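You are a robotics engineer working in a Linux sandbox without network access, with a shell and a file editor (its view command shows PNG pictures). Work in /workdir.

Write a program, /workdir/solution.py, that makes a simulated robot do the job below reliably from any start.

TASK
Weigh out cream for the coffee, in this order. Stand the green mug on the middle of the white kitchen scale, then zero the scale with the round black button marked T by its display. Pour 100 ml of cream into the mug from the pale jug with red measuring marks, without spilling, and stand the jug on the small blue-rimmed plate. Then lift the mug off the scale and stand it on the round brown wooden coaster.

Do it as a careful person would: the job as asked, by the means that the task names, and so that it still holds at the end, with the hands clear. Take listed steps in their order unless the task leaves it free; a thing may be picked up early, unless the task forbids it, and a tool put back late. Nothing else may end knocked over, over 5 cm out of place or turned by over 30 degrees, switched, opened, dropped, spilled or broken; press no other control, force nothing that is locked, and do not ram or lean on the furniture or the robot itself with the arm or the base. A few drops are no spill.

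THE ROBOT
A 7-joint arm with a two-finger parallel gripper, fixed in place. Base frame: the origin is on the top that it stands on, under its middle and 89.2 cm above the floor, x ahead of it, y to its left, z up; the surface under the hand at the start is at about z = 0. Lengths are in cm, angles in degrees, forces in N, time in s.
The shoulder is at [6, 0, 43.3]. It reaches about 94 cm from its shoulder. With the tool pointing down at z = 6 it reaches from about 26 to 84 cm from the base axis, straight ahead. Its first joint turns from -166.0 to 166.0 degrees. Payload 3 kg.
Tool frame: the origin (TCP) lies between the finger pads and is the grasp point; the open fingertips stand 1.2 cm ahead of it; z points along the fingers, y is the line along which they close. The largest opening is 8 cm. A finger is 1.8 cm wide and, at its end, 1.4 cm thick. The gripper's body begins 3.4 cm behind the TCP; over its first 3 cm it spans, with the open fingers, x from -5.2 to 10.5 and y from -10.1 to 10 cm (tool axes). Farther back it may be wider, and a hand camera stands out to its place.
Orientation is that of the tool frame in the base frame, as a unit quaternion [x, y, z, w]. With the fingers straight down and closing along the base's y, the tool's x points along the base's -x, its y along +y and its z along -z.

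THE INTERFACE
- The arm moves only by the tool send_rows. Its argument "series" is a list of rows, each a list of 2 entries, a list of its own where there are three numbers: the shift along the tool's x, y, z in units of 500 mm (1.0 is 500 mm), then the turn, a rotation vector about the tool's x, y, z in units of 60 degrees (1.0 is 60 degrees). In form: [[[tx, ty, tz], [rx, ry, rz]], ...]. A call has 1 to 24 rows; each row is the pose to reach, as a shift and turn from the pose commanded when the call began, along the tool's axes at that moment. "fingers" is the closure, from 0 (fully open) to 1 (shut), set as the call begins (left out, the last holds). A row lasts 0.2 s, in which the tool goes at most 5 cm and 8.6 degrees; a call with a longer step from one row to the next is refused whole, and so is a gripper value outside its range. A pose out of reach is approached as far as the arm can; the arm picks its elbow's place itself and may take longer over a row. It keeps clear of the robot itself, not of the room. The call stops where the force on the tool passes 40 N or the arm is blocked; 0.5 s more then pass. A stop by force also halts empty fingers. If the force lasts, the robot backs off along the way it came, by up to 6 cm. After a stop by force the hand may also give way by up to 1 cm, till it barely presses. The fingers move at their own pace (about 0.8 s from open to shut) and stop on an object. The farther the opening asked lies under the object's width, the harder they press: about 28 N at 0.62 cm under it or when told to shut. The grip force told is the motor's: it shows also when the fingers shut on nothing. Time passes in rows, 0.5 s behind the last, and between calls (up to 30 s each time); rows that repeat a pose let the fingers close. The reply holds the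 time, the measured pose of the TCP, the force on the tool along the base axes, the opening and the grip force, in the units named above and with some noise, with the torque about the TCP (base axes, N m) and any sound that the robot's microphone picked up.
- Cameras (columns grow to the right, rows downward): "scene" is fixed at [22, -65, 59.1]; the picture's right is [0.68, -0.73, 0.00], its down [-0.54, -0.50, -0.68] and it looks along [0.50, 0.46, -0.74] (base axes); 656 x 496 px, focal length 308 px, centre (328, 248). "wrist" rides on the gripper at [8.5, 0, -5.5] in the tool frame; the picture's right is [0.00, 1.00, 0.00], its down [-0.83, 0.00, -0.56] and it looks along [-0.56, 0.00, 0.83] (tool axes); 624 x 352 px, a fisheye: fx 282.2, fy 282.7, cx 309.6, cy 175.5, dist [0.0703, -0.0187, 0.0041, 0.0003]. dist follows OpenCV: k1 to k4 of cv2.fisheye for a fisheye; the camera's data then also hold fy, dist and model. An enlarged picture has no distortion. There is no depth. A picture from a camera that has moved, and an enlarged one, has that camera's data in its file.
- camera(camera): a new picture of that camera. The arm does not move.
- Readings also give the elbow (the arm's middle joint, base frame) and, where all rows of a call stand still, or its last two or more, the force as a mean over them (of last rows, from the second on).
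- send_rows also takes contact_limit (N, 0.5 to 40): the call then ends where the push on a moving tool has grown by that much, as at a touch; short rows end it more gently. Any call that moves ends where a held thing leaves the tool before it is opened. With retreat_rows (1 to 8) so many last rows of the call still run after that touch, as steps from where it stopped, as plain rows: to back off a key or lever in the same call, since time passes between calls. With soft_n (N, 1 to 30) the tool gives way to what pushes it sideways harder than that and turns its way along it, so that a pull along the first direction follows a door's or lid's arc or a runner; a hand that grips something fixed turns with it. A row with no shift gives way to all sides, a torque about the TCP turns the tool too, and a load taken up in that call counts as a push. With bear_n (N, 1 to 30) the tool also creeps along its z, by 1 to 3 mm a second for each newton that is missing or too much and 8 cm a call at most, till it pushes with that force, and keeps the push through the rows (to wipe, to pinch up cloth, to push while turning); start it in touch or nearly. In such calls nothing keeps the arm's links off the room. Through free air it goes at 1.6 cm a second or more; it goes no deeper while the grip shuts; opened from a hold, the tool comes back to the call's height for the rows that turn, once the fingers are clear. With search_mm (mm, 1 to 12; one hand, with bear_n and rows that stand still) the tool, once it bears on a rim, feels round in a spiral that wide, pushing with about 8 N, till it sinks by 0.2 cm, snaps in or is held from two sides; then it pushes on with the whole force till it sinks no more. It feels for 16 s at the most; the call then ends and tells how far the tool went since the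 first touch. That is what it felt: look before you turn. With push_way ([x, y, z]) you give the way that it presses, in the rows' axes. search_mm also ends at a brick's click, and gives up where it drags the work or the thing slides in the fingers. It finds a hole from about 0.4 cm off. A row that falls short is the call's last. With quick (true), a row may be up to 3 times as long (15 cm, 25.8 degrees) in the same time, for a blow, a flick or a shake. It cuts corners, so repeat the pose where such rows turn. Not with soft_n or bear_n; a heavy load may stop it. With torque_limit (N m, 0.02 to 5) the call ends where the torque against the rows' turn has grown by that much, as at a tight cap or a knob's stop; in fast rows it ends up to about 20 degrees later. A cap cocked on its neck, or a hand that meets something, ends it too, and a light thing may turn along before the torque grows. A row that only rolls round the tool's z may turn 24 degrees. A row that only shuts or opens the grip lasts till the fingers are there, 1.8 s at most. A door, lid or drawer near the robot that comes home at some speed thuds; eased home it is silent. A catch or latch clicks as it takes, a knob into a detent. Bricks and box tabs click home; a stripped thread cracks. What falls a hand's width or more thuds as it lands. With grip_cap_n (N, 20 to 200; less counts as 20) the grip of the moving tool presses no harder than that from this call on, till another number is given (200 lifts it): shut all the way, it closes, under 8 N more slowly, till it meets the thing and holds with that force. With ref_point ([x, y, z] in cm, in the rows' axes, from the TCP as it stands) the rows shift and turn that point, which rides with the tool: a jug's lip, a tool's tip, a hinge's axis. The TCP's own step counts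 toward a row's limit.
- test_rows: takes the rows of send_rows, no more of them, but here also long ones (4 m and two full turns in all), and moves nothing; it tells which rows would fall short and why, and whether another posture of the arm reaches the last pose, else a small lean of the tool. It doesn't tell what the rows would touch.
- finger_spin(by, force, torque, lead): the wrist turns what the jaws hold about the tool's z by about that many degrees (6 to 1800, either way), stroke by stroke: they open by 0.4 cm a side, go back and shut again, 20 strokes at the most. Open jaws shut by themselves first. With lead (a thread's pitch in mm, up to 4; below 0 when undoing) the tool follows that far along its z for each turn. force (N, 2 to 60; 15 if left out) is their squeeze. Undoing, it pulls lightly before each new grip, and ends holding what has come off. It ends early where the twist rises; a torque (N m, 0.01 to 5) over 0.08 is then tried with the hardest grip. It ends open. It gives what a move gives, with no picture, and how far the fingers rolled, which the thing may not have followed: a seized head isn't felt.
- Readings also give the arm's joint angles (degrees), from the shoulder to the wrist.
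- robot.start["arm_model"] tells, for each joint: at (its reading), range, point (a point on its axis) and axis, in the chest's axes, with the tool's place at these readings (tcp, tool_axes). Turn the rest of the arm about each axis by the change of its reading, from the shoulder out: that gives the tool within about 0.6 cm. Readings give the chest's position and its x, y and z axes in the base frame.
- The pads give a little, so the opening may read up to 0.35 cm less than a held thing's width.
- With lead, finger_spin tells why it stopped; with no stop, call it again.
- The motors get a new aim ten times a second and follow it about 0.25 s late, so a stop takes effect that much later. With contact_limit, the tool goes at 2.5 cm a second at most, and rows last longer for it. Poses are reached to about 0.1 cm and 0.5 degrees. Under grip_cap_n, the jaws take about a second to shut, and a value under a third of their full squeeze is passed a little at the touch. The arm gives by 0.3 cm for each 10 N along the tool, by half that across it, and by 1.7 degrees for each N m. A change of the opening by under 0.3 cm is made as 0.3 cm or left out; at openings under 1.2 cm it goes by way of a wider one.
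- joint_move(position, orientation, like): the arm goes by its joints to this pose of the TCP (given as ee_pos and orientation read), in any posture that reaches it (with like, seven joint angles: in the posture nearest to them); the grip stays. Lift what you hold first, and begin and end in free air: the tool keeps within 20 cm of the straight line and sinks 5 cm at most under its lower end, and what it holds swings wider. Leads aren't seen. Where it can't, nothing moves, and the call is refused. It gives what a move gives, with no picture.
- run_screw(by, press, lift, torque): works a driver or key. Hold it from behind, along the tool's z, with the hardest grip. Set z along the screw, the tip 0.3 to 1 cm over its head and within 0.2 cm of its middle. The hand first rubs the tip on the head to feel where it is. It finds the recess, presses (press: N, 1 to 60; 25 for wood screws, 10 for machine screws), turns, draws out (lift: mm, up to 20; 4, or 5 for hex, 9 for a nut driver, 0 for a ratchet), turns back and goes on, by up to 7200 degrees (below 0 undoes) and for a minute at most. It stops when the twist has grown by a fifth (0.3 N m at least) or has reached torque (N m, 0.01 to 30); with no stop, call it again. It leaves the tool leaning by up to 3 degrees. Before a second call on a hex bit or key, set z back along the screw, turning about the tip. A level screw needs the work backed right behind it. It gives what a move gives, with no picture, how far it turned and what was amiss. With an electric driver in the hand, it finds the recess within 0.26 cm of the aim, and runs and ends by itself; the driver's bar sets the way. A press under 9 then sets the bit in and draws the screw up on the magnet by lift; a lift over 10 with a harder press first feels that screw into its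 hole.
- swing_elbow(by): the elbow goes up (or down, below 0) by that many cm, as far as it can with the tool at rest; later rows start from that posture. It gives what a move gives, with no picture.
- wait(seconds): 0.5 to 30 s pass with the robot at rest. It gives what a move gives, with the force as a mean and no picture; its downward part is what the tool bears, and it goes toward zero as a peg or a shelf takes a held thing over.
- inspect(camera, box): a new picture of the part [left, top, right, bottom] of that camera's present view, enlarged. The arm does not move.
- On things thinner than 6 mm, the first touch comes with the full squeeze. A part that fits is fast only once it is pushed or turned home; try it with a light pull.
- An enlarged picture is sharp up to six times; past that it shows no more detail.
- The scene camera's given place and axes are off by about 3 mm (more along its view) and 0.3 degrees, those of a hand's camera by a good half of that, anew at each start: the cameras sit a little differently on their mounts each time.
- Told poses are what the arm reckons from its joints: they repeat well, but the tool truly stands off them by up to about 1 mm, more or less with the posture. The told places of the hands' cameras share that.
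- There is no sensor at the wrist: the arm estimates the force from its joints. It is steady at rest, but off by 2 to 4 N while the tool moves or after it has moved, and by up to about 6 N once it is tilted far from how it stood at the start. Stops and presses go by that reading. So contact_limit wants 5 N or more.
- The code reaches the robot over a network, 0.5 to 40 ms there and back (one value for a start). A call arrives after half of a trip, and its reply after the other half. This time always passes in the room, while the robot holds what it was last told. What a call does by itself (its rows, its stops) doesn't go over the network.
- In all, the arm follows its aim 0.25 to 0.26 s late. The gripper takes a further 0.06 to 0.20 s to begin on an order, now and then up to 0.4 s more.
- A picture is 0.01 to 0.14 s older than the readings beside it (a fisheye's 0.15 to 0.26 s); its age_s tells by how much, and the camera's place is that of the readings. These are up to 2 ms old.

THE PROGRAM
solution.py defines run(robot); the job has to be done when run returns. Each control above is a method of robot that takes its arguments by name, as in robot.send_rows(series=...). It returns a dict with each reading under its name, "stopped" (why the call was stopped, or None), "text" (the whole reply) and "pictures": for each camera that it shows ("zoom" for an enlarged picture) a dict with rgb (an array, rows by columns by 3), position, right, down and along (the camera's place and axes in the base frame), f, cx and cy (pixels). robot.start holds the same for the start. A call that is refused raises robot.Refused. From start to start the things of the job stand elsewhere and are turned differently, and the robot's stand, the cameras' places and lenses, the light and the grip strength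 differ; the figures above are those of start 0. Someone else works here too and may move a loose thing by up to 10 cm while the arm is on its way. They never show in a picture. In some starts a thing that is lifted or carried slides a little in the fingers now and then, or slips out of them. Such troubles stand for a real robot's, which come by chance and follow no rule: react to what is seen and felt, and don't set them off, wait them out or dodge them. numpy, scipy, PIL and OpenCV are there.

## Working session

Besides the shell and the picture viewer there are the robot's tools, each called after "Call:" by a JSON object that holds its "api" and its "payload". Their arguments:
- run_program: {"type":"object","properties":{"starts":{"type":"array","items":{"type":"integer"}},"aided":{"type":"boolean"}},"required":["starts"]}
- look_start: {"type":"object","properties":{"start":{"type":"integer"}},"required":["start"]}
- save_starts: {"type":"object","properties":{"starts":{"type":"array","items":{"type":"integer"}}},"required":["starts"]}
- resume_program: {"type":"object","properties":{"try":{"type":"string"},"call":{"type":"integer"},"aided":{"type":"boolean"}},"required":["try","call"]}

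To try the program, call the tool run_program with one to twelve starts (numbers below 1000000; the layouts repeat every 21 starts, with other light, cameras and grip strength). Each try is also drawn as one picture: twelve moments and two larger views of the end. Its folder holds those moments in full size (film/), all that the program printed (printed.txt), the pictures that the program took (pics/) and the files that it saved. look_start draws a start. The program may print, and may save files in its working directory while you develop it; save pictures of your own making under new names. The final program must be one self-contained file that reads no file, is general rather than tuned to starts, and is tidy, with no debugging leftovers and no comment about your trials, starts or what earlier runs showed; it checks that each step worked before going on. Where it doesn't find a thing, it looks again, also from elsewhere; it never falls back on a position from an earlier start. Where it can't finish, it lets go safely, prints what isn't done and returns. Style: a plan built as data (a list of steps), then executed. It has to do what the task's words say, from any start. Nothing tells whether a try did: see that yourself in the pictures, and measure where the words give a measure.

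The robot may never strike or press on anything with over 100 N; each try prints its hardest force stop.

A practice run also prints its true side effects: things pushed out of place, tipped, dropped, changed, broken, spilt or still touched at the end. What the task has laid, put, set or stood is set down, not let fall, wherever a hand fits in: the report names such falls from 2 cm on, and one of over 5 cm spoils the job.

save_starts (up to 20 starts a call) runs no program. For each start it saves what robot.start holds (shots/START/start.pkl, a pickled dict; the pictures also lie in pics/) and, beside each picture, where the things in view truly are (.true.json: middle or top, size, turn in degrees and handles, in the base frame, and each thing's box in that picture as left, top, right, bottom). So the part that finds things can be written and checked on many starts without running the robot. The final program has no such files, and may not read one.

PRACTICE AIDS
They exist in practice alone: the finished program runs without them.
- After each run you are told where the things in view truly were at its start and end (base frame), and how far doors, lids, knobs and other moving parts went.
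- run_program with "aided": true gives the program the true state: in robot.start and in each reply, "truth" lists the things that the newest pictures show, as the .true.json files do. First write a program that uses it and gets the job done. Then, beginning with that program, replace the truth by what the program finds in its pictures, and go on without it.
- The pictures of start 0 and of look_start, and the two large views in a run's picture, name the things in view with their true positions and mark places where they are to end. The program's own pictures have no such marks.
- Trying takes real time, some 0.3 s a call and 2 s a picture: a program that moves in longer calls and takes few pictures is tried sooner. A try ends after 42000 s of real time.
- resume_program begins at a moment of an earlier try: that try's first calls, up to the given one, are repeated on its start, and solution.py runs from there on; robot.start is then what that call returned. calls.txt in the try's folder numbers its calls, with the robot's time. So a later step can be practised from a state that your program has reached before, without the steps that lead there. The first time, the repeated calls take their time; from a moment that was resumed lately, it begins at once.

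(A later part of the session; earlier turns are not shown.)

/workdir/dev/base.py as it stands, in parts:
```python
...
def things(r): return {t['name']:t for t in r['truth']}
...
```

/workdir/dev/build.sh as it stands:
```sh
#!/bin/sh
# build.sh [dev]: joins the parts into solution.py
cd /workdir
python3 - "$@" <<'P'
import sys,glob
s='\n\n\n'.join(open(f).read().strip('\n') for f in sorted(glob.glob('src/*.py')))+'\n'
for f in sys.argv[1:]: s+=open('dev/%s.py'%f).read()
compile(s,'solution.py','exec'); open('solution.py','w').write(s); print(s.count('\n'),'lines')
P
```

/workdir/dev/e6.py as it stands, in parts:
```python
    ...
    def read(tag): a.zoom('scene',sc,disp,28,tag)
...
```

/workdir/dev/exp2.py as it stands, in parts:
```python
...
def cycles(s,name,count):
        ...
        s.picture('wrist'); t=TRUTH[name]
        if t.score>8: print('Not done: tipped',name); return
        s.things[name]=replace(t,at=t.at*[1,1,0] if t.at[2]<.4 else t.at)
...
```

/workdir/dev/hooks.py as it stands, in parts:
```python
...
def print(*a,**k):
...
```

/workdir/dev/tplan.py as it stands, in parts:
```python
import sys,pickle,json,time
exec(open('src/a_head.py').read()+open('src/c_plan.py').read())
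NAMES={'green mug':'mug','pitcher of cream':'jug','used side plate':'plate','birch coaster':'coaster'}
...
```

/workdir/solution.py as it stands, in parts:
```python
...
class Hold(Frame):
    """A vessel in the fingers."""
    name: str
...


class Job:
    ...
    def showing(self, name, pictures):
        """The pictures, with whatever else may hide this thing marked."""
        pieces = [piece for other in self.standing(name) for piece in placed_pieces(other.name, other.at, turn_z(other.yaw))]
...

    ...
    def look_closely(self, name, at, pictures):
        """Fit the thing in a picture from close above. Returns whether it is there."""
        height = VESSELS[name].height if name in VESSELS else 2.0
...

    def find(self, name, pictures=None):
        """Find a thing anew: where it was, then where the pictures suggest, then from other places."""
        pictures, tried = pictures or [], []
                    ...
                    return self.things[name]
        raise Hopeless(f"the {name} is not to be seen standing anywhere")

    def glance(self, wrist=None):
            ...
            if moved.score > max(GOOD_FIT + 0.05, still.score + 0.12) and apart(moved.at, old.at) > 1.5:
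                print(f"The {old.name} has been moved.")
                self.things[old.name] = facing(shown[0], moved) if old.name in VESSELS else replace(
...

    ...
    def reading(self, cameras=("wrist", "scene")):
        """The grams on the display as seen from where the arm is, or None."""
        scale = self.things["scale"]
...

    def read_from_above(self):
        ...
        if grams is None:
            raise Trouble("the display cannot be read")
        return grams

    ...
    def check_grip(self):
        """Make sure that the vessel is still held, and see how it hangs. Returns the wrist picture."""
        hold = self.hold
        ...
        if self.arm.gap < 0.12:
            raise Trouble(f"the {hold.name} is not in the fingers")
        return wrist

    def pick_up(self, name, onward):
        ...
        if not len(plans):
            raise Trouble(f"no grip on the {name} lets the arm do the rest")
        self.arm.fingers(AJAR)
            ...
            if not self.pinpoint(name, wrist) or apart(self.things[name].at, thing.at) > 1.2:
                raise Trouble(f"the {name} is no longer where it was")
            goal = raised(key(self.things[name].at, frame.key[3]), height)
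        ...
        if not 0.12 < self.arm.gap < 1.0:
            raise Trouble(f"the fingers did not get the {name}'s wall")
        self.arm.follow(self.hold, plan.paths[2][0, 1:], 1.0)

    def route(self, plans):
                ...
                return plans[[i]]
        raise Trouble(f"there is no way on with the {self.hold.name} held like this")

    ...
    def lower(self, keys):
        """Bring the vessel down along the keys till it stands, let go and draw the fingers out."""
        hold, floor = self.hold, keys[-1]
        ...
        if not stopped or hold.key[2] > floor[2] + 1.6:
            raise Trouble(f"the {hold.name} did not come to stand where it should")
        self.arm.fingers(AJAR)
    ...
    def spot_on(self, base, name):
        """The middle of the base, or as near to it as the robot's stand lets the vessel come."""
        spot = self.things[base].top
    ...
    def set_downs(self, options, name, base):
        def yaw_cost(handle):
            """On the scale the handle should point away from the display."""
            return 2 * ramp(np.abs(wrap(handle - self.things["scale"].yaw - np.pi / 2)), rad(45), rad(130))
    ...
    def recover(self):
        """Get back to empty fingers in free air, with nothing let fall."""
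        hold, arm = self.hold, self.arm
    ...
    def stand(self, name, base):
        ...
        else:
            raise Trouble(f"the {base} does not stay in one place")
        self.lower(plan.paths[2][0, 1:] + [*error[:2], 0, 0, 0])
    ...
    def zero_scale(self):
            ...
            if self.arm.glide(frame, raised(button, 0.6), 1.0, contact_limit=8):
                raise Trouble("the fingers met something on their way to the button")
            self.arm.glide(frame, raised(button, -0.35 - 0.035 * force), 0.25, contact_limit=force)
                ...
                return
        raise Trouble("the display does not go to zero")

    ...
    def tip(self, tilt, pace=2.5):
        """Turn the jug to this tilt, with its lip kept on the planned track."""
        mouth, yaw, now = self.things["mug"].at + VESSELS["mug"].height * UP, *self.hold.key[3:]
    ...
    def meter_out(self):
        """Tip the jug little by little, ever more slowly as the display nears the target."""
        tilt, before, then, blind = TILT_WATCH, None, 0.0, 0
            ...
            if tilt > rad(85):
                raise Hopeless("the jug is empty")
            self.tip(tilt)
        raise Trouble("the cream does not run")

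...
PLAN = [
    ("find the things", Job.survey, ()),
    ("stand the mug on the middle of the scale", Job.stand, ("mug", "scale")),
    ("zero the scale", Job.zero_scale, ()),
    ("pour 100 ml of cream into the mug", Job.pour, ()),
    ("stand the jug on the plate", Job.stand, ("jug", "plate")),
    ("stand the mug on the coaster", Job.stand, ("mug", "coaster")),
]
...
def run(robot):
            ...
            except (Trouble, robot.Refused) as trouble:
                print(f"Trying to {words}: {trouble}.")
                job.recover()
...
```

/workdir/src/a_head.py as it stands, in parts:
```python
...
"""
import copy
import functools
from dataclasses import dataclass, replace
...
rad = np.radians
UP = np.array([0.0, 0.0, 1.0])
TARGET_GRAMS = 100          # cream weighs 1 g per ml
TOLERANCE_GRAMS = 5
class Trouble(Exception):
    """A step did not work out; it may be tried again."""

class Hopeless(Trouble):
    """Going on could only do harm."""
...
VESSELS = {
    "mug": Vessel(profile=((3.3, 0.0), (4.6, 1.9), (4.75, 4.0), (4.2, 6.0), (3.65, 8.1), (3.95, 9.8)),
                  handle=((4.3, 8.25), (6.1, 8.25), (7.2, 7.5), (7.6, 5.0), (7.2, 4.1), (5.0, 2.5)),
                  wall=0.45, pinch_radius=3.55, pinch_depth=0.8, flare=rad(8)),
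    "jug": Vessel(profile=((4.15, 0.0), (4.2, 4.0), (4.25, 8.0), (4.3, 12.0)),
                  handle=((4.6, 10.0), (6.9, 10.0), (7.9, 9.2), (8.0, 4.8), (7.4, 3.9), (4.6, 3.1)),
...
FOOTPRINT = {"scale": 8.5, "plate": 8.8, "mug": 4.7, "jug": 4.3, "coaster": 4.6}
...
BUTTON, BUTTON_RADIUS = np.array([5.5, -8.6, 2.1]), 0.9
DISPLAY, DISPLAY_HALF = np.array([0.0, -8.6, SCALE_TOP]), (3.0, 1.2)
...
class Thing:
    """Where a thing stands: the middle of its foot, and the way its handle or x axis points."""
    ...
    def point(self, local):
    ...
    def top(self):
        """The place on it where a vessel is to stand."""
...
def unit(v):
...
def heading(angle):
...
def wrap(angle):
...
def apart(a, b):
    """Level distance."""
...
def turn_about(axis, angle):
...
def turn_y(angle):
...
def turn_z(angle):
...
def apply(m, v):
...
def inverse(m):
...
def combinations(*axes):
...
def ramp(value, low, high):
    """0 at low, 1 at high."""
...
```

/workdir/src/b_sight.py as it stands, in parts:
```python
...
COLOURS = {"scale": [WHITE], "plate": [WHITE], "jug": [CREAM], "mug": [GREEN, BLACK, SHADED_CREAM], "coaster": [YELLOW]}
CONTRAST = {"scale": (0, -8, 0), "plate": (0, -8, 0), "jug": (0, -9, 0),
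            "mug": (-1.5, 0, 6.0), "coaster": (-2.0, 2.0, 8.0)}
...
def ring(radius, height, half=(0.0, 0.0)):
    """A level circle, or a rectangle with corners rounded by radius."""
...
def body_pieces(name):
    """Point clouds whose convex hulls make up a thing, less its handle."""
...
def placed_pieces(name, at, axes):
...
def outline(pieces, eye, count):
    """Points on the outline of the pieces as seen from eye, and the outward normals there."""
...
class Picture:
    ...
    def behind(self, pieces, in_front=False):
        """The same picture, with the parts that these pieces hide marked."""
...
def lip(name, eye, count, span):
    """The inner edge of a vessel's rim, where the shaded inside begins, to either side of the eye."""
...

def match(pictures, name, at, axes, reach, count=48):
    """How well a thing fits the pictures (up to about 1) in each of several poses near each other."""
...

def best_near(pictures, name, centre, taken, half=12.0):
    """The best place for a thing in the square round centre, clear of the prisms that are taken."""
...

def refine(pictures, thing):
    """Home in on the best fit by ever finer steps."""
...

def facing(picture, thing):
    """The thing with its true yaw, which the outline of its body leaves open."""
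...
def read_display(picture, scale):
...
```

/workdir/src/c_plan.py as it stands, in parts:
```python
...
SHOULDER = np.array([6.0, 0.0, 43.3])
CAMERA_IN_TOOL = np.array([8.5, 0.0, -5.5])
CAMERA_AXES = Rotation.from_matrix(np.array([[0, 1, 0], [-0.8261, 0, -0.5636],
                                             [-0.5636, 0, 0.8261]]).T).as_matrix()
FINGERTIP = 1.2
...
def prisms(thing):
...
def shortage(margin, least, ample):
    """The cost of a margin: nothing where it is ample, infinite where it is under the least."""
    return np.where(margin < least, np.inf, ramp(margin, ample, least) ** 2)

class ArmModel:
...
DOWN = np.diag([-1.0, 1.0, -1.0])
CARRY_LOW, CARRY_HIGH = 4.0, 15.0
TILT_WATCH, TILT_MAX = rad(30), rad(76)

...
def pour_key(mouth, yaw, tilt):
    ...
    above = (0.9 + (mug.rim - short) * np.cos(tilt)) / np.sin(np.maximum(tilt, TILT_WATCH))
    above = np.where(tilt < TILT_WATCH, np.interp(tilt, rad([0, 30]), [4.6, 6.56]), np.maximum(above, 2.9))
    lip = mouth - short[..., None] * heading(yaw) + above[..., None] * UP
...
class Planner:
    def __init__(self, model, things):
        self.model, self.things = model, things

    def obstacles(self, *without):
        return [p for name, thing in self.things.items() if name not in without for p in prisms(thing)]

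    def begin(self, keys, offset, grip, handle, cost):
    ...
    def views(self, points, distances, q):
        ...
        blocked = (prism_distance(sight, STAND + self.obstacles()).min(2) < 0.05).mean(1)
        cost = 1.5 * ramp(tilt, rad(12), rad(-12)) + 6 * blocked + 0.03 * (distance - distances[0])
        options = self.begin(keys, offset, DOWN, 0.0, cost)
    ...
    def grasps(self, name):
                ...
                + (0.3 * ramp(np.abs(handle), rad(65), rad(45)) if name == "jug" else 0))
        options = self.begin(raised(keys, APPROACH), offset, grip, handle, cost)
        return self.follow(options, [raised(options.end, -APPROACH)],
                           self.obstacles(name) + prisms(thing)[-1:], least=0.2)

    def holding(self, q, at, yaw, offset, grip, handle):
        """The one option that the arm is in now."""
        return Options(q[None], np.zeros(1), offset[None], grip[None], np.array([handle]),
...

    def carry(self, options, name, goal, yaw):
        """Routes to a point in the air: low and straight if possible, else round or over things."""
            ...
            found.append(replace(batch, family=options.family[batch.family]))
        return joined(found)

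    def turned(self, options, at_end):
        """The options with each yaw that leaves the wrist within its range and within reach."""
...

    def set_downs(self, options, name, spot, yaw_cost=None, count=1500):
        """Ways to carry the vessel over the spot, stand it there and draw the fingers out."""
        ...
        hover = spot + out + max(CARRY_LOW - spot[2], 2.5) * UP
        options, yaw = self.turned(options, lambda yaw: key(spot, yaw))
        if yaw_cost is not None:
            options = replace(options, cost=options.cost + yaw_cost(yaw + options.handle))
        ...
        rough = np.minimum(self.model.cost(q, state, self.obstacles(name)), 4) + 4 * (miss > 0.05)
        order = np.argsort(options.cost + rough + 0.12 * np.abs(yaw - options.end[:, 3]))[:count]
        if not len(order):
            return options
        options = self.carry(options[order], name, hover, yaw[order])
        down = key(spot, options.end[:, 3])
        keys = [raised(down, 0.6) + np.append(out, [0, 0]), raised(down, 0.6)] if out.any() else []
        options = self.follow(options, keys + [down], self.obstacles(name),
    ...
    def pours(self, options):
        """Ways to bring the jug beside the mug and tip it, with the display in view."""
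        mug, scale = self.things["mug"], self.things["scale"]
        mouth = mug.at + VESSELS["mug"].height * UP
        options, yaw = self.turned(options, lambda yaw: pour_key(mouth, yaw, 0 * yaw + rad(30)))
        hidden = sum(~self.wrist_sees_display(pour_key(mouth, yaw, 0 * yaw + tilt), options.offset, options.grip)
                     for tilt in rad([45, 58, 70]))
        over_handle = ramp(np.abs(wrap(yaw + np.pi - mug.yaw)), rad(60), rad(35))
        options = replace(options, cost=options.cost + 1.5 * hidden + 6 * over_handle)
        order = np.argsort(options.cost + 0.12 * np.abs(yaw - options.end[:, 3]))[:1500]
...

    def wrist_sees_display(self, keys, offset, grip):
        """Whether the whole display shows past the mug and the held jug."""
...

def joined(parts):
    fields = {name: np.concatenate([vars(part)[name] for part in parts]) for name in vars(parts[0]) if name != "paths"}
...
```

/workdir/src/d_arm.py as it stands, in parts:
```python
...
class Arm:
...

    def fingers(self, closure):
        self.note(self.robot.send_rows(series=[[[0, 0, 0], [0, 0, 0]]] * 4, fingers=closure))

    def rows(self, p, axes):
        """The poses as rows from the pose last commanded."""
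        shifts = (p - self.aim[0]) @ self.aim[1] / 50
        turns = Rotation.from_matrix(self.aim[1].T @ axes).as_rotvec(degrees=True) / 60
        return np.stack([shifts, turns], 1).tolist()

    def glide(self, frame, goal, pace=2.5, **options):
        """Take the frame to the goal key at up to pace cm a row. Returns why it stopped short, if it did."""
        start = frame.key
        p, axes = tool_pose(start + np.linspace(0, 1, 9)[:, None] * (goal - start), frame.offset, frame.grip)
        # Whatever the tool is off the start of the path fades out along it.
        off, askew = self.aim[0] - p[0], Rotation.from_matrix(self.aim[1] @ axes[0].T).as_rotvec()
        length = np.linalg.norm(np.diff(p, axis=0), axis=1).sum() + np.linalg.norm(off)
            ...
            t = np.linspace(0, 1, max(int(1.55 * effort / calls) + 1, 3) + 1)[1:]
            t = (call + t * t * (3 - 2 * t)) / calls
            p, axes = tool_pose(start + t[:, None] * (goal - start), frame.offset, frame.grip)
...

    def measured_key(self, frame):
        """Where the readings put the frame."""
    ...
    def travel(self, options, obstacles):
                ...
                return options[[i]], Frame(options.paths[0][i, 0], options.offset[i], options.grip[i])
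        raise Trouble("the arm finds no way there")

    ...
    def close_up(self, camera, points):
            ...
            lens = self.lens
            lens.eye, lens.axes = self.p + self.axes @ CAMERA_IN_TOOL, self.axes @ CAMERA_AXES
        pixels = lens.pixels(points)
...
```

```bash
cd /workdir; cp -r src dev/src_v1; python3 - <<'E'
def edit(p,pairs):
    s=open(p).read()
    for a,b in pairs:
        if isinstance(a,tuple):
            i=s.index(a[0]); j=s.index(a[1],i); s=s[:i]+b+s[j:]
        else:
            assert s.count(a)==1,(p,a,s.count(a)); s=s.replace(a,b)
    open(p,'w').write(s)
edit('src/b_sight.py',[
(('def match(','def best_near'),'''def match(pictures, name, at, axes, reach, count=48, held=False):
    """How well a thing fits the pictures (up to about 1) in each of several poses near each other."""
    total = seen = 0
    middle = len(at) // 2
    for picture in pictures:
        eye = (picture.eye - at[middle]) @ axes[middle]
        edges = [(*outline(body_pieces(name), eye, count), CONTRAST[name], () if held else COLOURS[name])]
        if held:
            edges.append((*lip(name, eye, count // 2, np.pi), (-8, 0, 0), ()))
        elif name == "jug" and at[middle, 2] > 1:       # on white things only its rim stands out
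            edges = [(*lip(name, eye, count, np.pi), (-10, 0, 0), COLOURS[name])]
        elif name in VESSELS:
            edges.append((*lip(name, eye, count // 4, 1.2), (-6, 0, 0), ()))
        for points, normals, weights, palette in edges:
            contrast, shown = picture.contrast(at[:, None] + points @ inverse(axes), normals @ inverse(axes),
                                               reach, weights, palette)
            total, seen = total + contrast, seen + shown
    return total / (seen + 0.12 * count)


'''),
(('def refine(','def facing'),'''def refine(pictures, thing, tether=0.0):
    """Home in on the best fit by ever finer steps; each cm from the start costs tether."""
    x, y, turn = combinations(*[np.arange(-2, 3)] * 2, np.arange(-2, 3) if thing.name == "scale" else [0])
    fit = thing
    for step in (0.5, 0.25, 0.12, 0.06, 0.03):
        at, yaw = fit.at + step * np.stack([x, y, 0 * x], 1), fit.yaw + turn * step / 12
        scores = match(pictures, thing.name, at, turn_z(yaw), max(1.2 * step, 0.2), 160)
        best = np.argmax(scores - tether * (apart(at, thing.at) + 8 * np.abs(yaw - thing.yaw)))
        fit = Thing(thing.name, at[best], yaw[best], scores[best])
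    return fit


def sag(picture, name, at, axes, pinch):
    """How much lower a vessel hangs than at the pose (at, axes) in which it was pinched."""
    steps = np.stack(combinations(*[np.arange(-1, 2)] * 4), 1) * [0.4, rad(4), rad(4), rad(5)]
    fits = []
    for slide in (0.0, 0.9, 1.8, 2.7):
        best = np.array([slide, rad(2), 0, 0])      # slide down the wall; pitch, roll and yaw about the pinch
        for size in (1.0, 0.6, 0.5, 0.3, 0.25):
            poses = best + size * steps
            turn = turn_z(poses[:, 3]) @ turn_y(poses[:, 1]) @ turn_about(0, poses[:, 2])
            feet = pinch - apply(turn, pinch + poses[:, :1] * UP)
            scores = match([picture], name, at + feet @ axes.T, axes @ turn, max(0.4 * size, 0.15), 96, held=True)
            scores = scores - np.abs(poses) @ [0.025, 0.36, 0.36, 0.24] - (poses[:, 0] < -0.3)
            i = scores.argmax()
            best = poses[i]
        fits.append((scores[i], VESSELS[name].profile[0][0] * np.hypot(*turn[i, 2, :2]) - feet[i, 2]))
    return max(fits)[1]


'''),
])
edit('src/c_plan.py',[
('''CAMERA_AXES = Rotation.from_matrix(np.array([[0, 1, 0], [-0.8261, 0, -0.5636],
                                             [-0.5636, 0, 0.8261]]).T).as_matrix()''','''CAMERA_AXES = np.array([[0, 1, 0], [-0.82605, 0, -0.5636], [-0.5636, 0, 0.82605]]).T'''),
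('''    return np.where(margin < least, np.inf, ramp(margin, ample, least) ** 2)''','''    lack = ramp(margin, ample, least)
    return np.where(margin < least, np.inf, lack ** 2 + 2 * lack ** 8)'''),
('CARRY_LOW, CARRY_HIGH = 4.0, 15.0\nTILT_WATCH, TILT_MAX = rad(30), rad(76)','CARRY_LOW, CARRY_HIGH = 4.6, 15.0\nTILT_WATCH = rad(30)        # from this tilt of the jug on, the display is watched'),
('[4.6, 6.56]','[5.0, 6.56]'),
('''        self.model, self.things = model, things
''','''        self.model, self.things = model, things
        self.blind_spots = []       # places of the wrist camera from which the display could not be read
        self.whim = 0.0             # random cost on the grips, so that a second attempt differs from the first
        self.random = np.random.default_rng(0)
'''),
('''        cost = 1.5 * ramp(tilt, rad(12), rad(-12)) + 6 * blocked''','''        cost = 3.5 * np.abs(tilt - rad(10)) + 6 * blocked'''),
('''        options = self.begin(raised(keys, APPROACH), offset, grip, handle, cost)
''','''        cost += self.whim * self.random.random(len(cost))
        options = self.begin(raised(keys, APPROACH), offset, grip, handle, cost)
'''),
(('    def holding(self, q','    def carry('),'''    def picks(self, name, onward):
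        """Ways to pick a vessel up and do what is to come; harder grips count only where they might pay."""
        grasps, found = self.grasps(name), []
        grasps = grasps.best(len(grasps), 2)
        for first in range(0, len(grasps), 250):
            tier = grasps[first:first + 250]
            if any(plans.cost.min() < tier.cost[0] + 2.0 for plans in found):
                break
            found += filter(len, [onward(self.lift(tier, name))])
        if not found:
            raise Trouble(f"no grip on the {name} lets the arm do the rest")
        return joined(found)

    def lift(self, options, name):
        at, start = self.things[name].at, options.end
        out = np.append(way_out(at, VESSELS[name]), [0, 0])
        keys = [raised(start, 1.0), raised(start, 1.0) + out] if out.any() else []
        return self.follow(options, keys + [raised(start + out, max(CARRY_LOW - at[2], 2.0))], self.obstacles(name))

'''),
('''        return joined(found)

    def turned''','''        return joined(found) if found else options

    def turned'''),
('''        order = np.argsort(options.cost + rough + 0.12 * np.abs(yaw - options.end[:, 3]))[:count]
        if not len(order):
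            return options
''','''        order = np.argsort(options.cost + rough + 0.12 * np.abs(yaw - options.end[:, 3]))[:1500]
'''),
('yaw_cost=None, count=1500','yaw_cost=None'),
('[raised(down, 0.6) + np.append(out, [0, 0]), raised(down, 0.6)]','[raised(down, 1.0) + np.append(out, [0, 0]), raised(down, 1.0)]'),
('''        mug, scale = self.things["mug"], self.things["scale"]
''','''        mug = self.things["mug"]
'''),
('''        hidden = sum(~self.wrist_sees_display(pour_key(mouth, yaw, 0 * yaw + tilt), options.offset, options.grip)
                     for tilt in rad([45, 58, 70]))
''','''        hidden = sum(weight * ~self.wrist_sees_display(pour_key(mouth, yaw, 0 * yaw + rad(tilt)), options)
                     for tilt, weight in ((32, 1.5), (44, 2.5), (54, 3.0), (64, 3.0), (74, 1.0)))
'''),
('options.cost + 1.5 * hidden','options.cost + hidden'),
('''[:1500]
        if not len(order):
            return options
        options, yaw''','''[:1500]
        options, yaw'''),
(('    def wrist_sees_display','def joined'),'''    def wrist_sees_display(self, keys, options):
        """Whether the whole display shows past the mug and the held jug."""
        p, axes = tool_pose(keys, options.offset, options.grip)
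        eye = p + axes @ CAMERA_IN_TOOL
        marks = np.array([(x, y, 0) for x in (-3.2, 0, 3.2) for y in (-1.4, 1.4)])
        rays = self.things["scale"].point(DISPLAY + marks) - eye[:, None]
        local = rays @ (axes @ CAMERA_AXES)
        off_axis = np.arctan2(np.linalg.norm(local[..., :2], axis=2), local[..., 2])
        seen = (np.abs(unit(local[..., :2])) * off_axis[..., None] < rad([56, 32])).all((1, 2))
        for spot in self.blind_spots:
            seen &= np.linalg.norm(eye - spot, axis=1) > 6
        rows = np.flatnonzero(seen)
        along = np.concatenate([eye[rows, None] + t * rays[rows] for t in np.linspace(0.06, 0.95, 30)], 1)
        in_jug = (along - keys[rows, None, :3]) @ (key_axes(keys[rows]) @ turn_z(options.handle[rows]))
        seen[rows] = ((prism_distance(in_jug, prisms(Thing("jug", np.zeros(3)))[1:]).min(1) > 0.7)
                      & (prism_distance(along, prisms(self.things["mug"])).min(1) > 0.4))
        return seen


'''),
])
edit('src/d_arm.py',[
('''    def fingers(self, closure):
        self.note(self.robot.send_rows(series=[[[0, 0, 0], [0, 0, 0]]] * 4, fingers=closure))
''','''    def fingers(self, closure):
        for _ in range(4):          # a jolt stops the call, and the fingers with it
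            if not self.note(self.robot.send_rows(series=[[[0, 0, 0], [0, 0, 0]]] * 4, fingers=closure))["stopped"]:
                return
            self.aim = self.p, self.axes
        raise Trouble("the fingers do not move freely")

    @property
    def pinches_wall(self):
        return 0.12 < self.gap < 1.05

    @property
    def eye(self):
        return self.p + self.axes @ CAMERA_IN_TOOL
'''),
('def glide(self, frame, goal, pace=2.5, **options):','def glide(self, frame, goal, pace=2.5, eased=True, **options):'),
('t = (call + t * t * (3 - 2 * t)) / calls','t = (call + (t * t * (3 - 2 * t) if eased else t)) / calls'),
('''    def measured_key(''','''    def feel(self, frame, goal, force):
        """Creep to the goal until the push has grown by force. Returns whether it has."""
        return bool(self.glide(frame, goal, 0.14, eased=False, contact_limit=force))

    def measured_key('''),
('lens.eye, lens.axes = self.p + self.axes @ CAMERA_IN_TOOL, self.axes @ CAMERA_AXES','lens.eye, lens.axes = self.eye, self.axes @ CAMERA_AXES'),
])
E
cat > src/e_job.py <<'E'
# ---------------------------------------------------------------------------------------------
# Skills
# ---------------------------------------------------------------------------------------------

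FAIR_FIT, GOOD_FIT, SURE_FIT = 0.25, 0.45, 0.55
ANY_THING = (0, 0, 0, 200, 200, 0, 0, 13.0)         # where something not yet found may stand
CELLS = np.array([(x, y, 0.0) for x in range(-25, 101, 25) for y in range(-100, 101, 25) if np.hypot(x, y) < 110])
LOOKOUTS = 52 * heading(rad([0, 45, -45, 90, -90]))
NEAREST = {"scale": 1.4, "plate": 2.5, "coaster": 1.8}      # how far off the middle a vessel may stand
MOST_SAG = 1.5


@dataclass
class Hold(Frame):
    """A vessel in the fingers."""
    name: str
    handle: float           # the handle's bearing in the frame
    way_back: np.ndarray    # the keys from where it was lifted to, down to where it stood
    sag: float = 0.0        # how far it has sunk in the fingers; the frame has sunk with it


class Job:
    def __init__(self, robot):
        self.arm, self.things, self.hold = Arm(robot), {}, None
        self.planner = Planner(self.arm.model, self.things)
        self.scene_shift = np.zeros(3)      # corrects the scene camera's place
        self.doubted = set()                # things that have to be found anew
        self.mouth = None                   # the middle of the mug's rim, as the jug is aimed
        self.grams = 0                      # of cream in the mug

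    # -- Looking ------------------------------------------------------------------------------

    def picture(self, camera):
        picture = self.arm.picture(camera)
        if camera == "scene":
            picture.eye = picture.eye + self.scene_shift
        return picture

    def held_pose(self):
        axes = self.arm.axes @ self.hold.grip.T
        return self.arm.p - axes @ self.hold.offset, axes

    def standing(self, *without):
        return [thing for name, thing in self.things.items()
                if name not in without and not (self.hold and self.hold.name == name)]

    def showing(self, name, pictures):
        """The pictures, with whatever else may hide this thing marked."""
        pieces = [piece for other in self.standing(name, *self.doubted)
                  for piece in placed_pieces(other.name, other.at, turn_z(other.yaw))]
        if self.hold and self.hold.name != name:
            at, axes = self.held_pose()
            pieces += placed_pieces(self.hold.name, at, axes @ turn_z(self.hold.handle))
        return [picture.behind(pieces) for picture in pictures]

    def taken(self, name, height):
        """The room that is not free for this thing at this height."""
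        bodies = [prisms(other)[0] for other in self.standing(name, *self.doubted)] + STAND
        overhang = [(*STAND_PLATE[:6], 0.0, 10.0)] if name in VESSELS else []
        return [body for body in bodies if body[6] <= height + 0.5 < body[7]] + overhang

    def floor_at(self, at):
        under = [base for base in self.standing(*VESSELS) if prism_distance(at * [1, 1, 0], prisms(base)) < 0.1]
        return under[0].top[2] if under else 0.0

    def spot(self, name, pictures, near):
        """The thing's best fit within 12 cm of a place; a vessel may stand on something there."""
        bases = [base for base in self.standing(*VESSELS) if apart(base.at, near) < FOOTPRINT[base.name] + 10]
        fits = [refine(pictures, best_near(pictures, name, np.append(near[:2], z), self.taken(name, z)))
                for z in [0.0] + [base.top[2] for base in bases if name in VESSELS]]
        if name in VESSELS:
            fits = [fit for fit in fits if abs(self.floor_at(fit.at) - fit.at[2]) < 0.1] or fits
        return max(fits, key=lambda fit: fit.score)

    def travel(self, options):
        unknown = [ANY_THING] if self.doubted or len(self.things) < len(FOOTPRINT) else []
        return self.arm.travel(options, self.planner.obstacles() + unknown)

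    def view(self, points, distances=(34, 42, 50)):
        """Take the wrist camera over the points. Returns whether the arm gets there."""
        try:
            self.travel(self.planner.views(points, distances, self.arm.q))
        except NoWay:
            return False
        return True

    def remoteness(self, at):
        """How far a place is from the things found so far, which are likely to stand together."""
        return min((apart(at, thing.at) for thing in self.things.values()), default=0.0)

    def guesses(self, name, pictures):
        """Places within reach where the thing seems to be, likeliest first."""
        pictures = self.showing(name, pictures)
        fits = [best_near(pictures, name, cell, self.taken(name, 0)) for cell in CELLS]
        merit = [fit.score - 0.008 * max(self.remoteness(fit.at) - 30, 0) for fit in fits]
        return [fits[i].at for i in np.argsort(merit)[::-1] if merit[i] > 0.38 and apart(fits[i].at, SHOULDER) < 95]

    def look_closely(self, name, at, pictures):
        """Fit the thing in a picture from close above. Returns whether it is there."""
        height = VESSELS[name].height if name in VESSELS else 2.0
        if not self.view(at + ring(FOOTPRINT[name], height + 0.5)[::6]):
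            return False
        pictures.append(self.picture("wrist"))
        shown = self.showing(name, pictures[-1:])
        fit = self.spot(name, shown, at)
        expected = name in self.things and apart(fit.at, self.things[name].at) < 1.5
        if fit.score < (FAIR_FIT if expected else GOOD_FIT):
            return False
        self.things[name] = facing(shown[0], fit)
        self.doubted.discard(name)
        return True

    def find(self, name, pictures=None):
        """Find a thing anew: where it was, then where the pictures suggest, then from other places."""
        pictures, tried = pictures or [], []
        if name in self.things:
            if self.look_closely(name, self.things[name].at, pictures):
                return self.things[name]
            pictures.append(self.picture("scene"))
        for lookout in [None, *sorted(LOOKOUTS, key=self.remoteness)]:
            if lookout is not None and self.view(lookout[None], (55, 48)):
                pictures += [self.picture("scene"), self.picture("wrist")]
            for recent in (pictures[-6:], pictures[-1:]):
                fresh = [at for at in self.guesses(name, recent) if all(apart(at, old) > 6 for old in tried)]
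                tried += fresh[:1]
                if fresh and self.look_closely(name, fresh[0], pictures):
                    return self.things[name]
        raise Hopeless(f"the {name} is not to be seen standing anywhere")

    def glance(self, wrist=None):
        """Without moving, see whether anyone has moved a thing. Returns the wrist picture."""
        pictures = [wrist or self.picture("wrist"), self.picture("scene")]
        for old in self.standing(*self.doubted):
            shown = self.showing(old.name, pictures)
            still = refine(shown, old, 0.15)
            moved = self.spot(old.name, shown, old.at) if still.score < SURE_FIT else still
            if moved.score > max(SURE_FIT, still.score + 0.2) and apart(moved.at, old.at) > 1.5:
                print(f"The {old.name} has been moved.")
                self.things[old.name] = facing(shown[0], moved) if old.name in VESSELS else replace(
                    moved, yaw=old.yaw + wrap(2 * (moved.yaw - old.yaw)) / 2)
        return pictures[0]

    def pinpoint(self, name, wrist, least=-0.1):
        """Correct a thing's place by the wrist camera, if that sees it well. A hidden thing scores about 0."""
        fit = refine(self.showing(name, [wrist]), self.things[name], 0.15)
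        if fit.score < least:
            self.doubted.add(name)
            raise Trouble(f"the {name} is no longer where it was")
        if fit.score > GOOD_FIT:
            self.things[name] = fit

    def reading(self):
        """The grams on the display as seen from where the arm is, or None."""
        scale = self.things["scale"]
        for camera in ("wrist", "scene"):
            picture = self.arm.close_up(camera, scale.point(DISPLAY + ring(0.1, 0, (4.0, 2.2))))
            if picture:
                picture.eye = picture.eye + (self.scene_shift if camera == "scene" else 0)
                grams = read_display(self.showing("scale", [picture])[0], scale)
                if grams is not None:
                    return grams
        return None

    def read_from_above(self):
        grams = self.reading()
        for distances in [(30, 38), (44, 52)]:
            marks = self.things["scale"].point(DISPLAY + ring(0.1, 0.5, DISPLAY_HALF)[::6])
            if grams is None and self.view(marks, distances):
                self.pinpoint("scale", self.picture("wrist"))
                grams = self.reading()
        if grams is None:
            self.doubted.add("scale")
            raise Trouble("the display cannot be read")
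        return grams

    def off_middle(self, name, base):
        return apart(self.things[name].at, self.spot_on(base, name))

    # -- Handling -----------------------------------------------------------------------------

    def holding(self):
        """The one option that the arm is in now."""
        hold, q = self.hold, self.arm.q[None]
        return Options(q, np.zeros(1), hold.offset[None], hold.grip[None], np.array([hold.handle]),
                       np.zeros(1, int), q, [key(hold.key[:3], hold.key[3])[None, None]])

    def check_grip(self):
        """Make sure that the vessel is still held, and see how it hangs. Returns the wrist picture."""
        hold = self.hold
        if not self.arm.pinches_wall:
            raise Trouble(f"the {hold.name} is not in the fingers")
        wrist = self.picture("wrist")
        at, axes = self.held_pose()
        sunk = sag(wrist, hold.name, at + hold.sag * axes[:, 2], axes, hold.offset - hold.sag * UP)
        if sunk > hold.sag + 0.9:
            more = sunk - hold.sag
            hold.key, hold.offset, hold.sag = raised(hold.key, -more), hold.offset + more * UP, sunk
        return wrist

    def pick_up(self, name, onward):
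        """Pinch the vessel's wall in a way that suits what is to come, and lift it. Returns a wrist picture."""
        planned_for, vessel = self.things[name], VESSELS[name]
        plans = self.planner.picks(name, onward)
        self.arm.fingers(AJAR)
        plan, frame = self.travel(plans.best(12, 1))
        for height in (vessel.pinch_depth + FINGERTIP + 1.8, 0.0):
            self.pinpoint(name, self.picture("wrist"), FAIR_FIT + 0.1)
            shift = np.append(self.things[name].at - planned_for.at, [0, 0])
            goal = raised(plan.paths[1][0, -1] + shift, height)
            if np.linalg.norm(shift) > 1.2 or self.arm.glide(frame, goal, 2.5 if height else 0.8, contact_limit=8):
                self.doubted.add(name)
                raise Trouble(f"the {name} is not where the fingers were to meet it")
        self.arm.fingers(SHUT)
        lift = plan.paths[2][0] + shift
        self.hold = Hold(frame.key, frame.offset, frame.grip, name, plan.handle[0], lift[::-1])
        if not self.arm.pinches_wall:
            raise Trouble(f"the fingers did not get the {name}'s wall")
        self.arm.follow(self.hold, lift[1:], 1.0)
        wrist = self.check_grip()
        if self.hold.sag > MOST_SAG and self.planner.whim < 1.5:
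            raise Trouble(f"the {name} has slid down in the fingers")
        return wrist

    def carry(self, plans):
        """Follow the cheapest of the plans that the robot agrees to, up to its first stop. Returns that plan."""
        plans = plans.best(6)
        for i in range(len(plans)):
            if self.arm.can_follow(self.hold, np.vstack([path[i, 1:] for path in plans.paths[1:3]])):
                keys = plans.paths[1][i]
                keys = keys[np.append(True, np.abs(np.diff(keys, axis=0)).max(1) > 0.02)]
                legs = unit(np.diff(keys, axis=0))
                corner = (legs * np.roll(legs, -1, 0)).sum(1) < 0.999      # legs in line are run as one
                corner[-1:] = True
                self.arm.follow(self.hold, keys[1:][corner])
                return plans[[i]]
        raise NoWay(f"there is no way on with the {self.hold.name} held like this")

    def lower(self, keys):
        """Bring the vessel down along the keys till it stands, let go and draw the fingers out."""
        arm, hold, floor = self.arm, self.hold, keys[-1]
        arm.follow(hold, keys[:-1], 0.8)
        arm.glide(hold, raised(floor, np.clip(hold.key[2] - floor[2], 0.0, 1.2)), 0.6, contact_limit=6)
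        for _ in range(3):          # a vessel that hangs askew touches with an edge first
            before = hold.key[2]
            touched = arm.feel(hold, raised(floor, -0.8 - hold.sag), 5)
            if not touched or hold.key[2] < floor[2] - hold.sag + 0.2 or hold.key[2] > before - 0.1:
                break
        if not touched or hold.key[2] > floor[2] + 2.2:
            raise Trouble(f"the {hold.name} did not come to stand where it should")
        arm.fingers(AJAR)
        self.things[hold.name], self.hold = Thing(hold.name, floor[:3], hold.key[3] + hold.handle), None
        arm.follow(hold, [raised(hold.key, 3.5)], 1.2)
        arm.follow(hold, [raised(floor, APPROACH - hold.sag)])

    def spot_on(self, base, name):
        """The middle of the base, or as near to it as the robot's stand lets the vessel come."""
        spot = self.things[base].top
        out = way_out(spot, VESSELS[name])
        return spot + unit(out) * max(0.0, np.linalg.norm(out) - 1.5)

    def set_downs(self, options, name, base):
        def yaw_cost(handle):
            """On the scale the handle should point away from the display."""
            return 2 * ramp(np.abs(wrap(handle - self.things["scale"].yaw - np.pi / 2)), rad(45), rad(130))

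        return self.planner.set_downs(options, name, self.spot_on(base, name), yaw_cost if base == "scale" else None)

    def put_back(self):
        """Stand the held vessel where it came from, or on a free spot between there and other things."""
        hold = self.hold
        if hold.key[4] > rad(3):
            self.tip(0.0)
        self.check_grip()
        if apart(hold.key[:3], hold.way_back[0, :3]) < 2.0 and abs(hold.key[3] - hold.way_back[0, 3]) < 0.1:
            return self.lower(hold.way_back[1:])
        origin = hold.way_back[-1, :3]
        spots = [(origin + t * (other.at - origin)) * [1, 1, 0] for t in (0.3, 0.5, 0.7) for other in self.standing()]
        for spot in [origin] + spots:
            neighbours = [body for body in self.planner.obstacles(hold.name) if body[7] > spot[2] + 0.5]
            if prism_distance(spot + 0.3 * UP, neighbours + STAND) > VESSELS[hold.name].girth + 0.3:
                with contextlib.suppress(NoWay):
                    plan = self.carry(self.planner.set_downs(self.holding(), hold.name, spot))
                    return self.lower(plan.paths[2][0, 1:])
        raise NoWay(f"there is no free spot for the {hold.name}")

    def let_go(self):
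        """Get back to empty fingers in free air, with nothing let fall."""
        arm, hold = self.arm, self.hold
        arm.wait(1.5)
        if hold:
            self.doubted.add(hold.name)
            if arm.pinches_wall:
                return self.put_back()
            self.things[hold.name] = replace(self.things[hold.name], at=np.append(hold.key[:2], self.floor_at(hold.key[:3])))
            self.hold = None
        arm.fingers(AJAR)
        frame = Frame(key(arm.p, 0.0), np.zeros(3), arm.axes)
        arm.glide(frame, raised(frame.key, max(0.0, 22 - arm.p[2])), 1.5, contact_limit=15)

    def recover(self):
        self.let_go()
        self.glance()
        for name in [name for name in FOOTPRINT if name in self.doubted]:
            self.find(name)

    def give_up(self):
        """Leave things as safely as can be: at worst, stand the vessel right below where it is."""
        with contextlib.suppress(Exception):
            self.let_go()
        if self.hold:
            with contextlib.suppress(Exception):
                self.lower([key(np.append(self.hold.key[:2], self.floor_at(self.hold.key[:3])), self.hold.key[3])])

    # -- Steps --------------------------------------------------------------------------------

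    def survey(self):
        pictures = [self.picture("scene"), self.picture("wrist")]
        for name in ("scale", "plate", "mug", "coaster", "jug"):
            if name not in self.things:
                self.find(name, pictures)
            if name == "scale":
                scale = self.things["scale"]
                seen = refine(pictures[:1], scale)
                if seen.score > GOOD_FIT:
                    self.scene_shift = self.scene_shift + scale.at - seen.at
                    pictures[0].eye = pictures[0].eye + scale.at - seen.at

    def stand(self, name, base):
        if self.hold:
            wrist = self.check_grip()
        elif self.off_middle(name, base) <= NEAREST[base]:
            return
        else:
            wrist = self.pick_up(name, lambda options: self.set_downs(options, name, base))
        self.glance(wrist)
        for _ in range(4):
            plan = self.carry(self.set_downs(self.holding(), name, base))
            wrist = self.glance(self.check_grip())
            if apart(self.hold.key[:3], self.things[base].top) < 6:
                self.pinpoint(base, wrist)
            error = self.spot_on(base, name) - plan.end[0, :3]
            if np.linalg.norm(error) < 1.0:
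                break
        else:
            raise Trouble(f"the {base} does not stay in one place")
        self.lower(plan.paths[2][0, 1:] + [*error, 0, 0])
        self.find(name)
        if self.off_middle(name, base) > NEAREST[base]:
            raise Trouble(f"the {name} stands {self.off_middle(name, base):.1f} cm off the middle of the {base}")

    def zero_scale(self):
        self.stand("mug", "scale")
        self.arm.fingers(SHUT)
        for force in (6, 12, 20, 30):
            aim = self.things["scale"].point(BUTTON)
            _, frame = self.travel(self.planner.presses(aim, self.arm.q))
            self.pinpoint("scale", self.glance())
            button = key(self.things["scale"].point(BUTTON), *frame.key[3:])
            if apart(button[:3], aim) > 1.0 or self.off_middle("mug", "scale") > NEAREST["scale"] + 0.7:
                self.doubted |= {"scale", "mug"}
                raise Trouble("the scale or the mug is no longer where it was")
            self.arm.follow(frame, [raised(button, 5)])
            if self.arm.glide(frame, raised(button, 0.5), 1.0, contact_limit=8):
                raise Trouble("the fingers met something on their way to the button")
            self.arm.feel(frame, raised(button, -0.35 - 0.035 * force), force)
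            self.arm.follow(frame, [raised(button, 17)])
            self.arm.wait(1.0)
            if abs(self.read_from_above()) <= 1:
                return
        raise Trouble("the display does not go to zero")

    def pours(self, options):
        return self.set_downs(self.planner.pours(options).best(200, 3 if len(options) > 1 else None), "jug", "plate")

    def check_mug(self, wrist):
        """Make sure that the mug is still on the scale, under the place that the jug is aimed at."""
        self.glance(wrist)
        self.pinpoint("scale", wrist)
        self.pinpoint("mug", wrist)
        if apart(self.things["mug"].at, self.mouth) > 1.2:
            self.doubted.add("mug")
            raise Trouble("the mug is no longer where it was")

    def pour(self):
        if self.off_middle("mug", "scale") > NEAREST["scale"] + 0.7:
            self.stand("mug", "scale")
            if not self.grams:
                self.zero_scale()
        if self.grams < TARGET_GRAMS - TOLERANCE_GRAMS:
            self.mouth = self.things["mug"].at + VESSELS["mug"].height * UP
            self.glance(self.pick_up("jug", self.pours))
            self.carry(self.pours(self.holding()))
            self.check_mug(self.check_grip())
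            if self.hold.sag > MOST_SAG and self.planner.whim < 1.5:
                raise Trouble("the jug has slid down in the fingers")
            self.tip(TILT_WATCH)
            self.check_mug(self.picture("wrist"))
            self.meter_out()
            self.tip(0.0)
        print(f"The scale shows {self.grams} g of cream.")

    def tip(self, tilt, pace=2.5):
        """Turn the jug to this tilt, with its lip kept on the planned track."""
        yaw, now = self.hold.key[3:]
        knots = [k for k in rad([15, 30, 42, 54]) if min(now, tilt) + 0.05 < k < max(now, tilt) - 0.05]
        tilts = np.array(sorted(knots, reverse=bool(tilt < now)) + [tilt])
        self.arm.follow(self.hold, pour_key(self.mouth, yaw + 0 * tilts, tilts), pace)

    def meter_out(self):
        """Tip the jug little by little, ever more slowly as the display nears the target."""
        tilt, then, blind, resting = TILT_WATCH, None, 0, False
        for _ in range(150):
            grams = self.reading()
            if grams is None:
                blind += 1
                if blind > 8:
                    self.planner.blind_spots.append(self.arm.eye)
                    raise Trouble("the display cannot be read while pouring")
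                tilt += rad(2.0 if then is None and blind < 5 else -2.5)
            elif grams < self.grams - 15 or not self.arm.pinches_wall:
                self.tip(tilt - rad(10), 3.2)
                self.doubted.add("mug")
                raise Trouble("the mug or the jug has left its place")
            else:
                rate = 0.0 if then is None else max(grams - self.grams, 0) / (self.arm.time - then)
                self.grams, then, missing = grams, self.arm.time, TARGET_GRAMS - grams
                if resting and missing <= 2:
                    return
                if resting:
                    tilt, resting = tilt + rad(10), False
                elif missing <= 1.1 * rate + 0.3:
                    tilt, resting = tilt - rad(10), True
                else:
                    # The flow in g/s is about the square of the degrees by which the jug is past brimming.
                    wanted = np.clip(missing / 5, 1.7, 8)
                    tilt += rad(np.clip(0.8 * (np.sqrt(wanted) - np.sqrt(rate)) + 0.11 * min(wanted, rate), -1.5, 2.5))
            if tilt > rad(85):
                raise Hopeless("the jug is empty")
            self.tip(tilt, 3.2 if resting else 2.5)
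            if resting:
                self.arm.wait(0.5)
        raise Trouble("the cream does not run")

    def check_all(self):
        self.glance()
        self.stand("jug", "plate")
        self.stand("mug", "coaster")
        if abs(self.grams - TARGET_GRAMS) > TOLERANCE_GRAMS:
            raise Hopeless(f"the mug holds {self.grams} g of cream")


# ---------------------------------------------------------------------------------------------
# The plan
# ---------------------------------------------------------------------------------------------

PLAN = [
    ("find the things", Job.survey, ()),
    ("stand the mug on the middle of the scale", Job.stand, ("mug", "scale")),
    ("zero the scale", Job.zero_scale, ()),
    ("pour 100 ml of cream into the mug", Job.pour, ()),
    ("stand the jug on the plate", Job.stand, ("jug", "plate")),
    ("stand the mug on the coaster", Job.stand, ("mug", "coaster")),
    ("see that all is as it should be", Job.check_all, ()),
]
ATTEMPTS = 7


def carry_out(job, words, skill, arguments):
    """Do one step of the plan, starting it over after a mishap. Returns whether it got done."""
    for failures in range(ATTEMPTS):
        job.planner.whim = 0.5 * max(failures - 1, 0)
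        try:
            if failures:
                job.recover()
            skill(job, *arguments)
            return True
        except Exception as trouble:        # whatever goes wrong, a held vessel must still be put down
            print(f"Trying to {words}: {trouble}.")
            if isinstance(trouble, Hopeless):
                break
    return False


def run(robot):
    job = Job(robot)
    for number, step in enumerate(PLAN):
        if not carry_out(job, *step):
            job.give_up()
            print("Not done: " + "; ".join(words for words, _, _ in PLAN[number:]) + ".")
            return
        print(f"Done: {step[0]}.")
E
python3 - <<'E'
p='/workdir/src/a_head.py'; s=open(p).read()
s=s.replace('import copy\n','import contextlib\nimport copy\n').replace('''class Hopeless(''','''class NoWay(Trouble):
    """The arm cannot get there; nothing has moved."""


class Hopeless(''')
open(p,'w').write(s)
p='/workdir/src/d_arm.py'; s=open(p).read(); s=s.replace('raise Trouble("the arm finds no way there")','raise NoWay("the arm finds no way there")'); open(p,'w').write(s)
p='/workdir/src/c_plan.py'; s=open(p).read(); s=s.replace('raise Trouble(f"no grip','raise NoWay(f"no grip'); open(p,'w').write(s)
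E
sh dev/build.sh
```

```text
1575 lines
```

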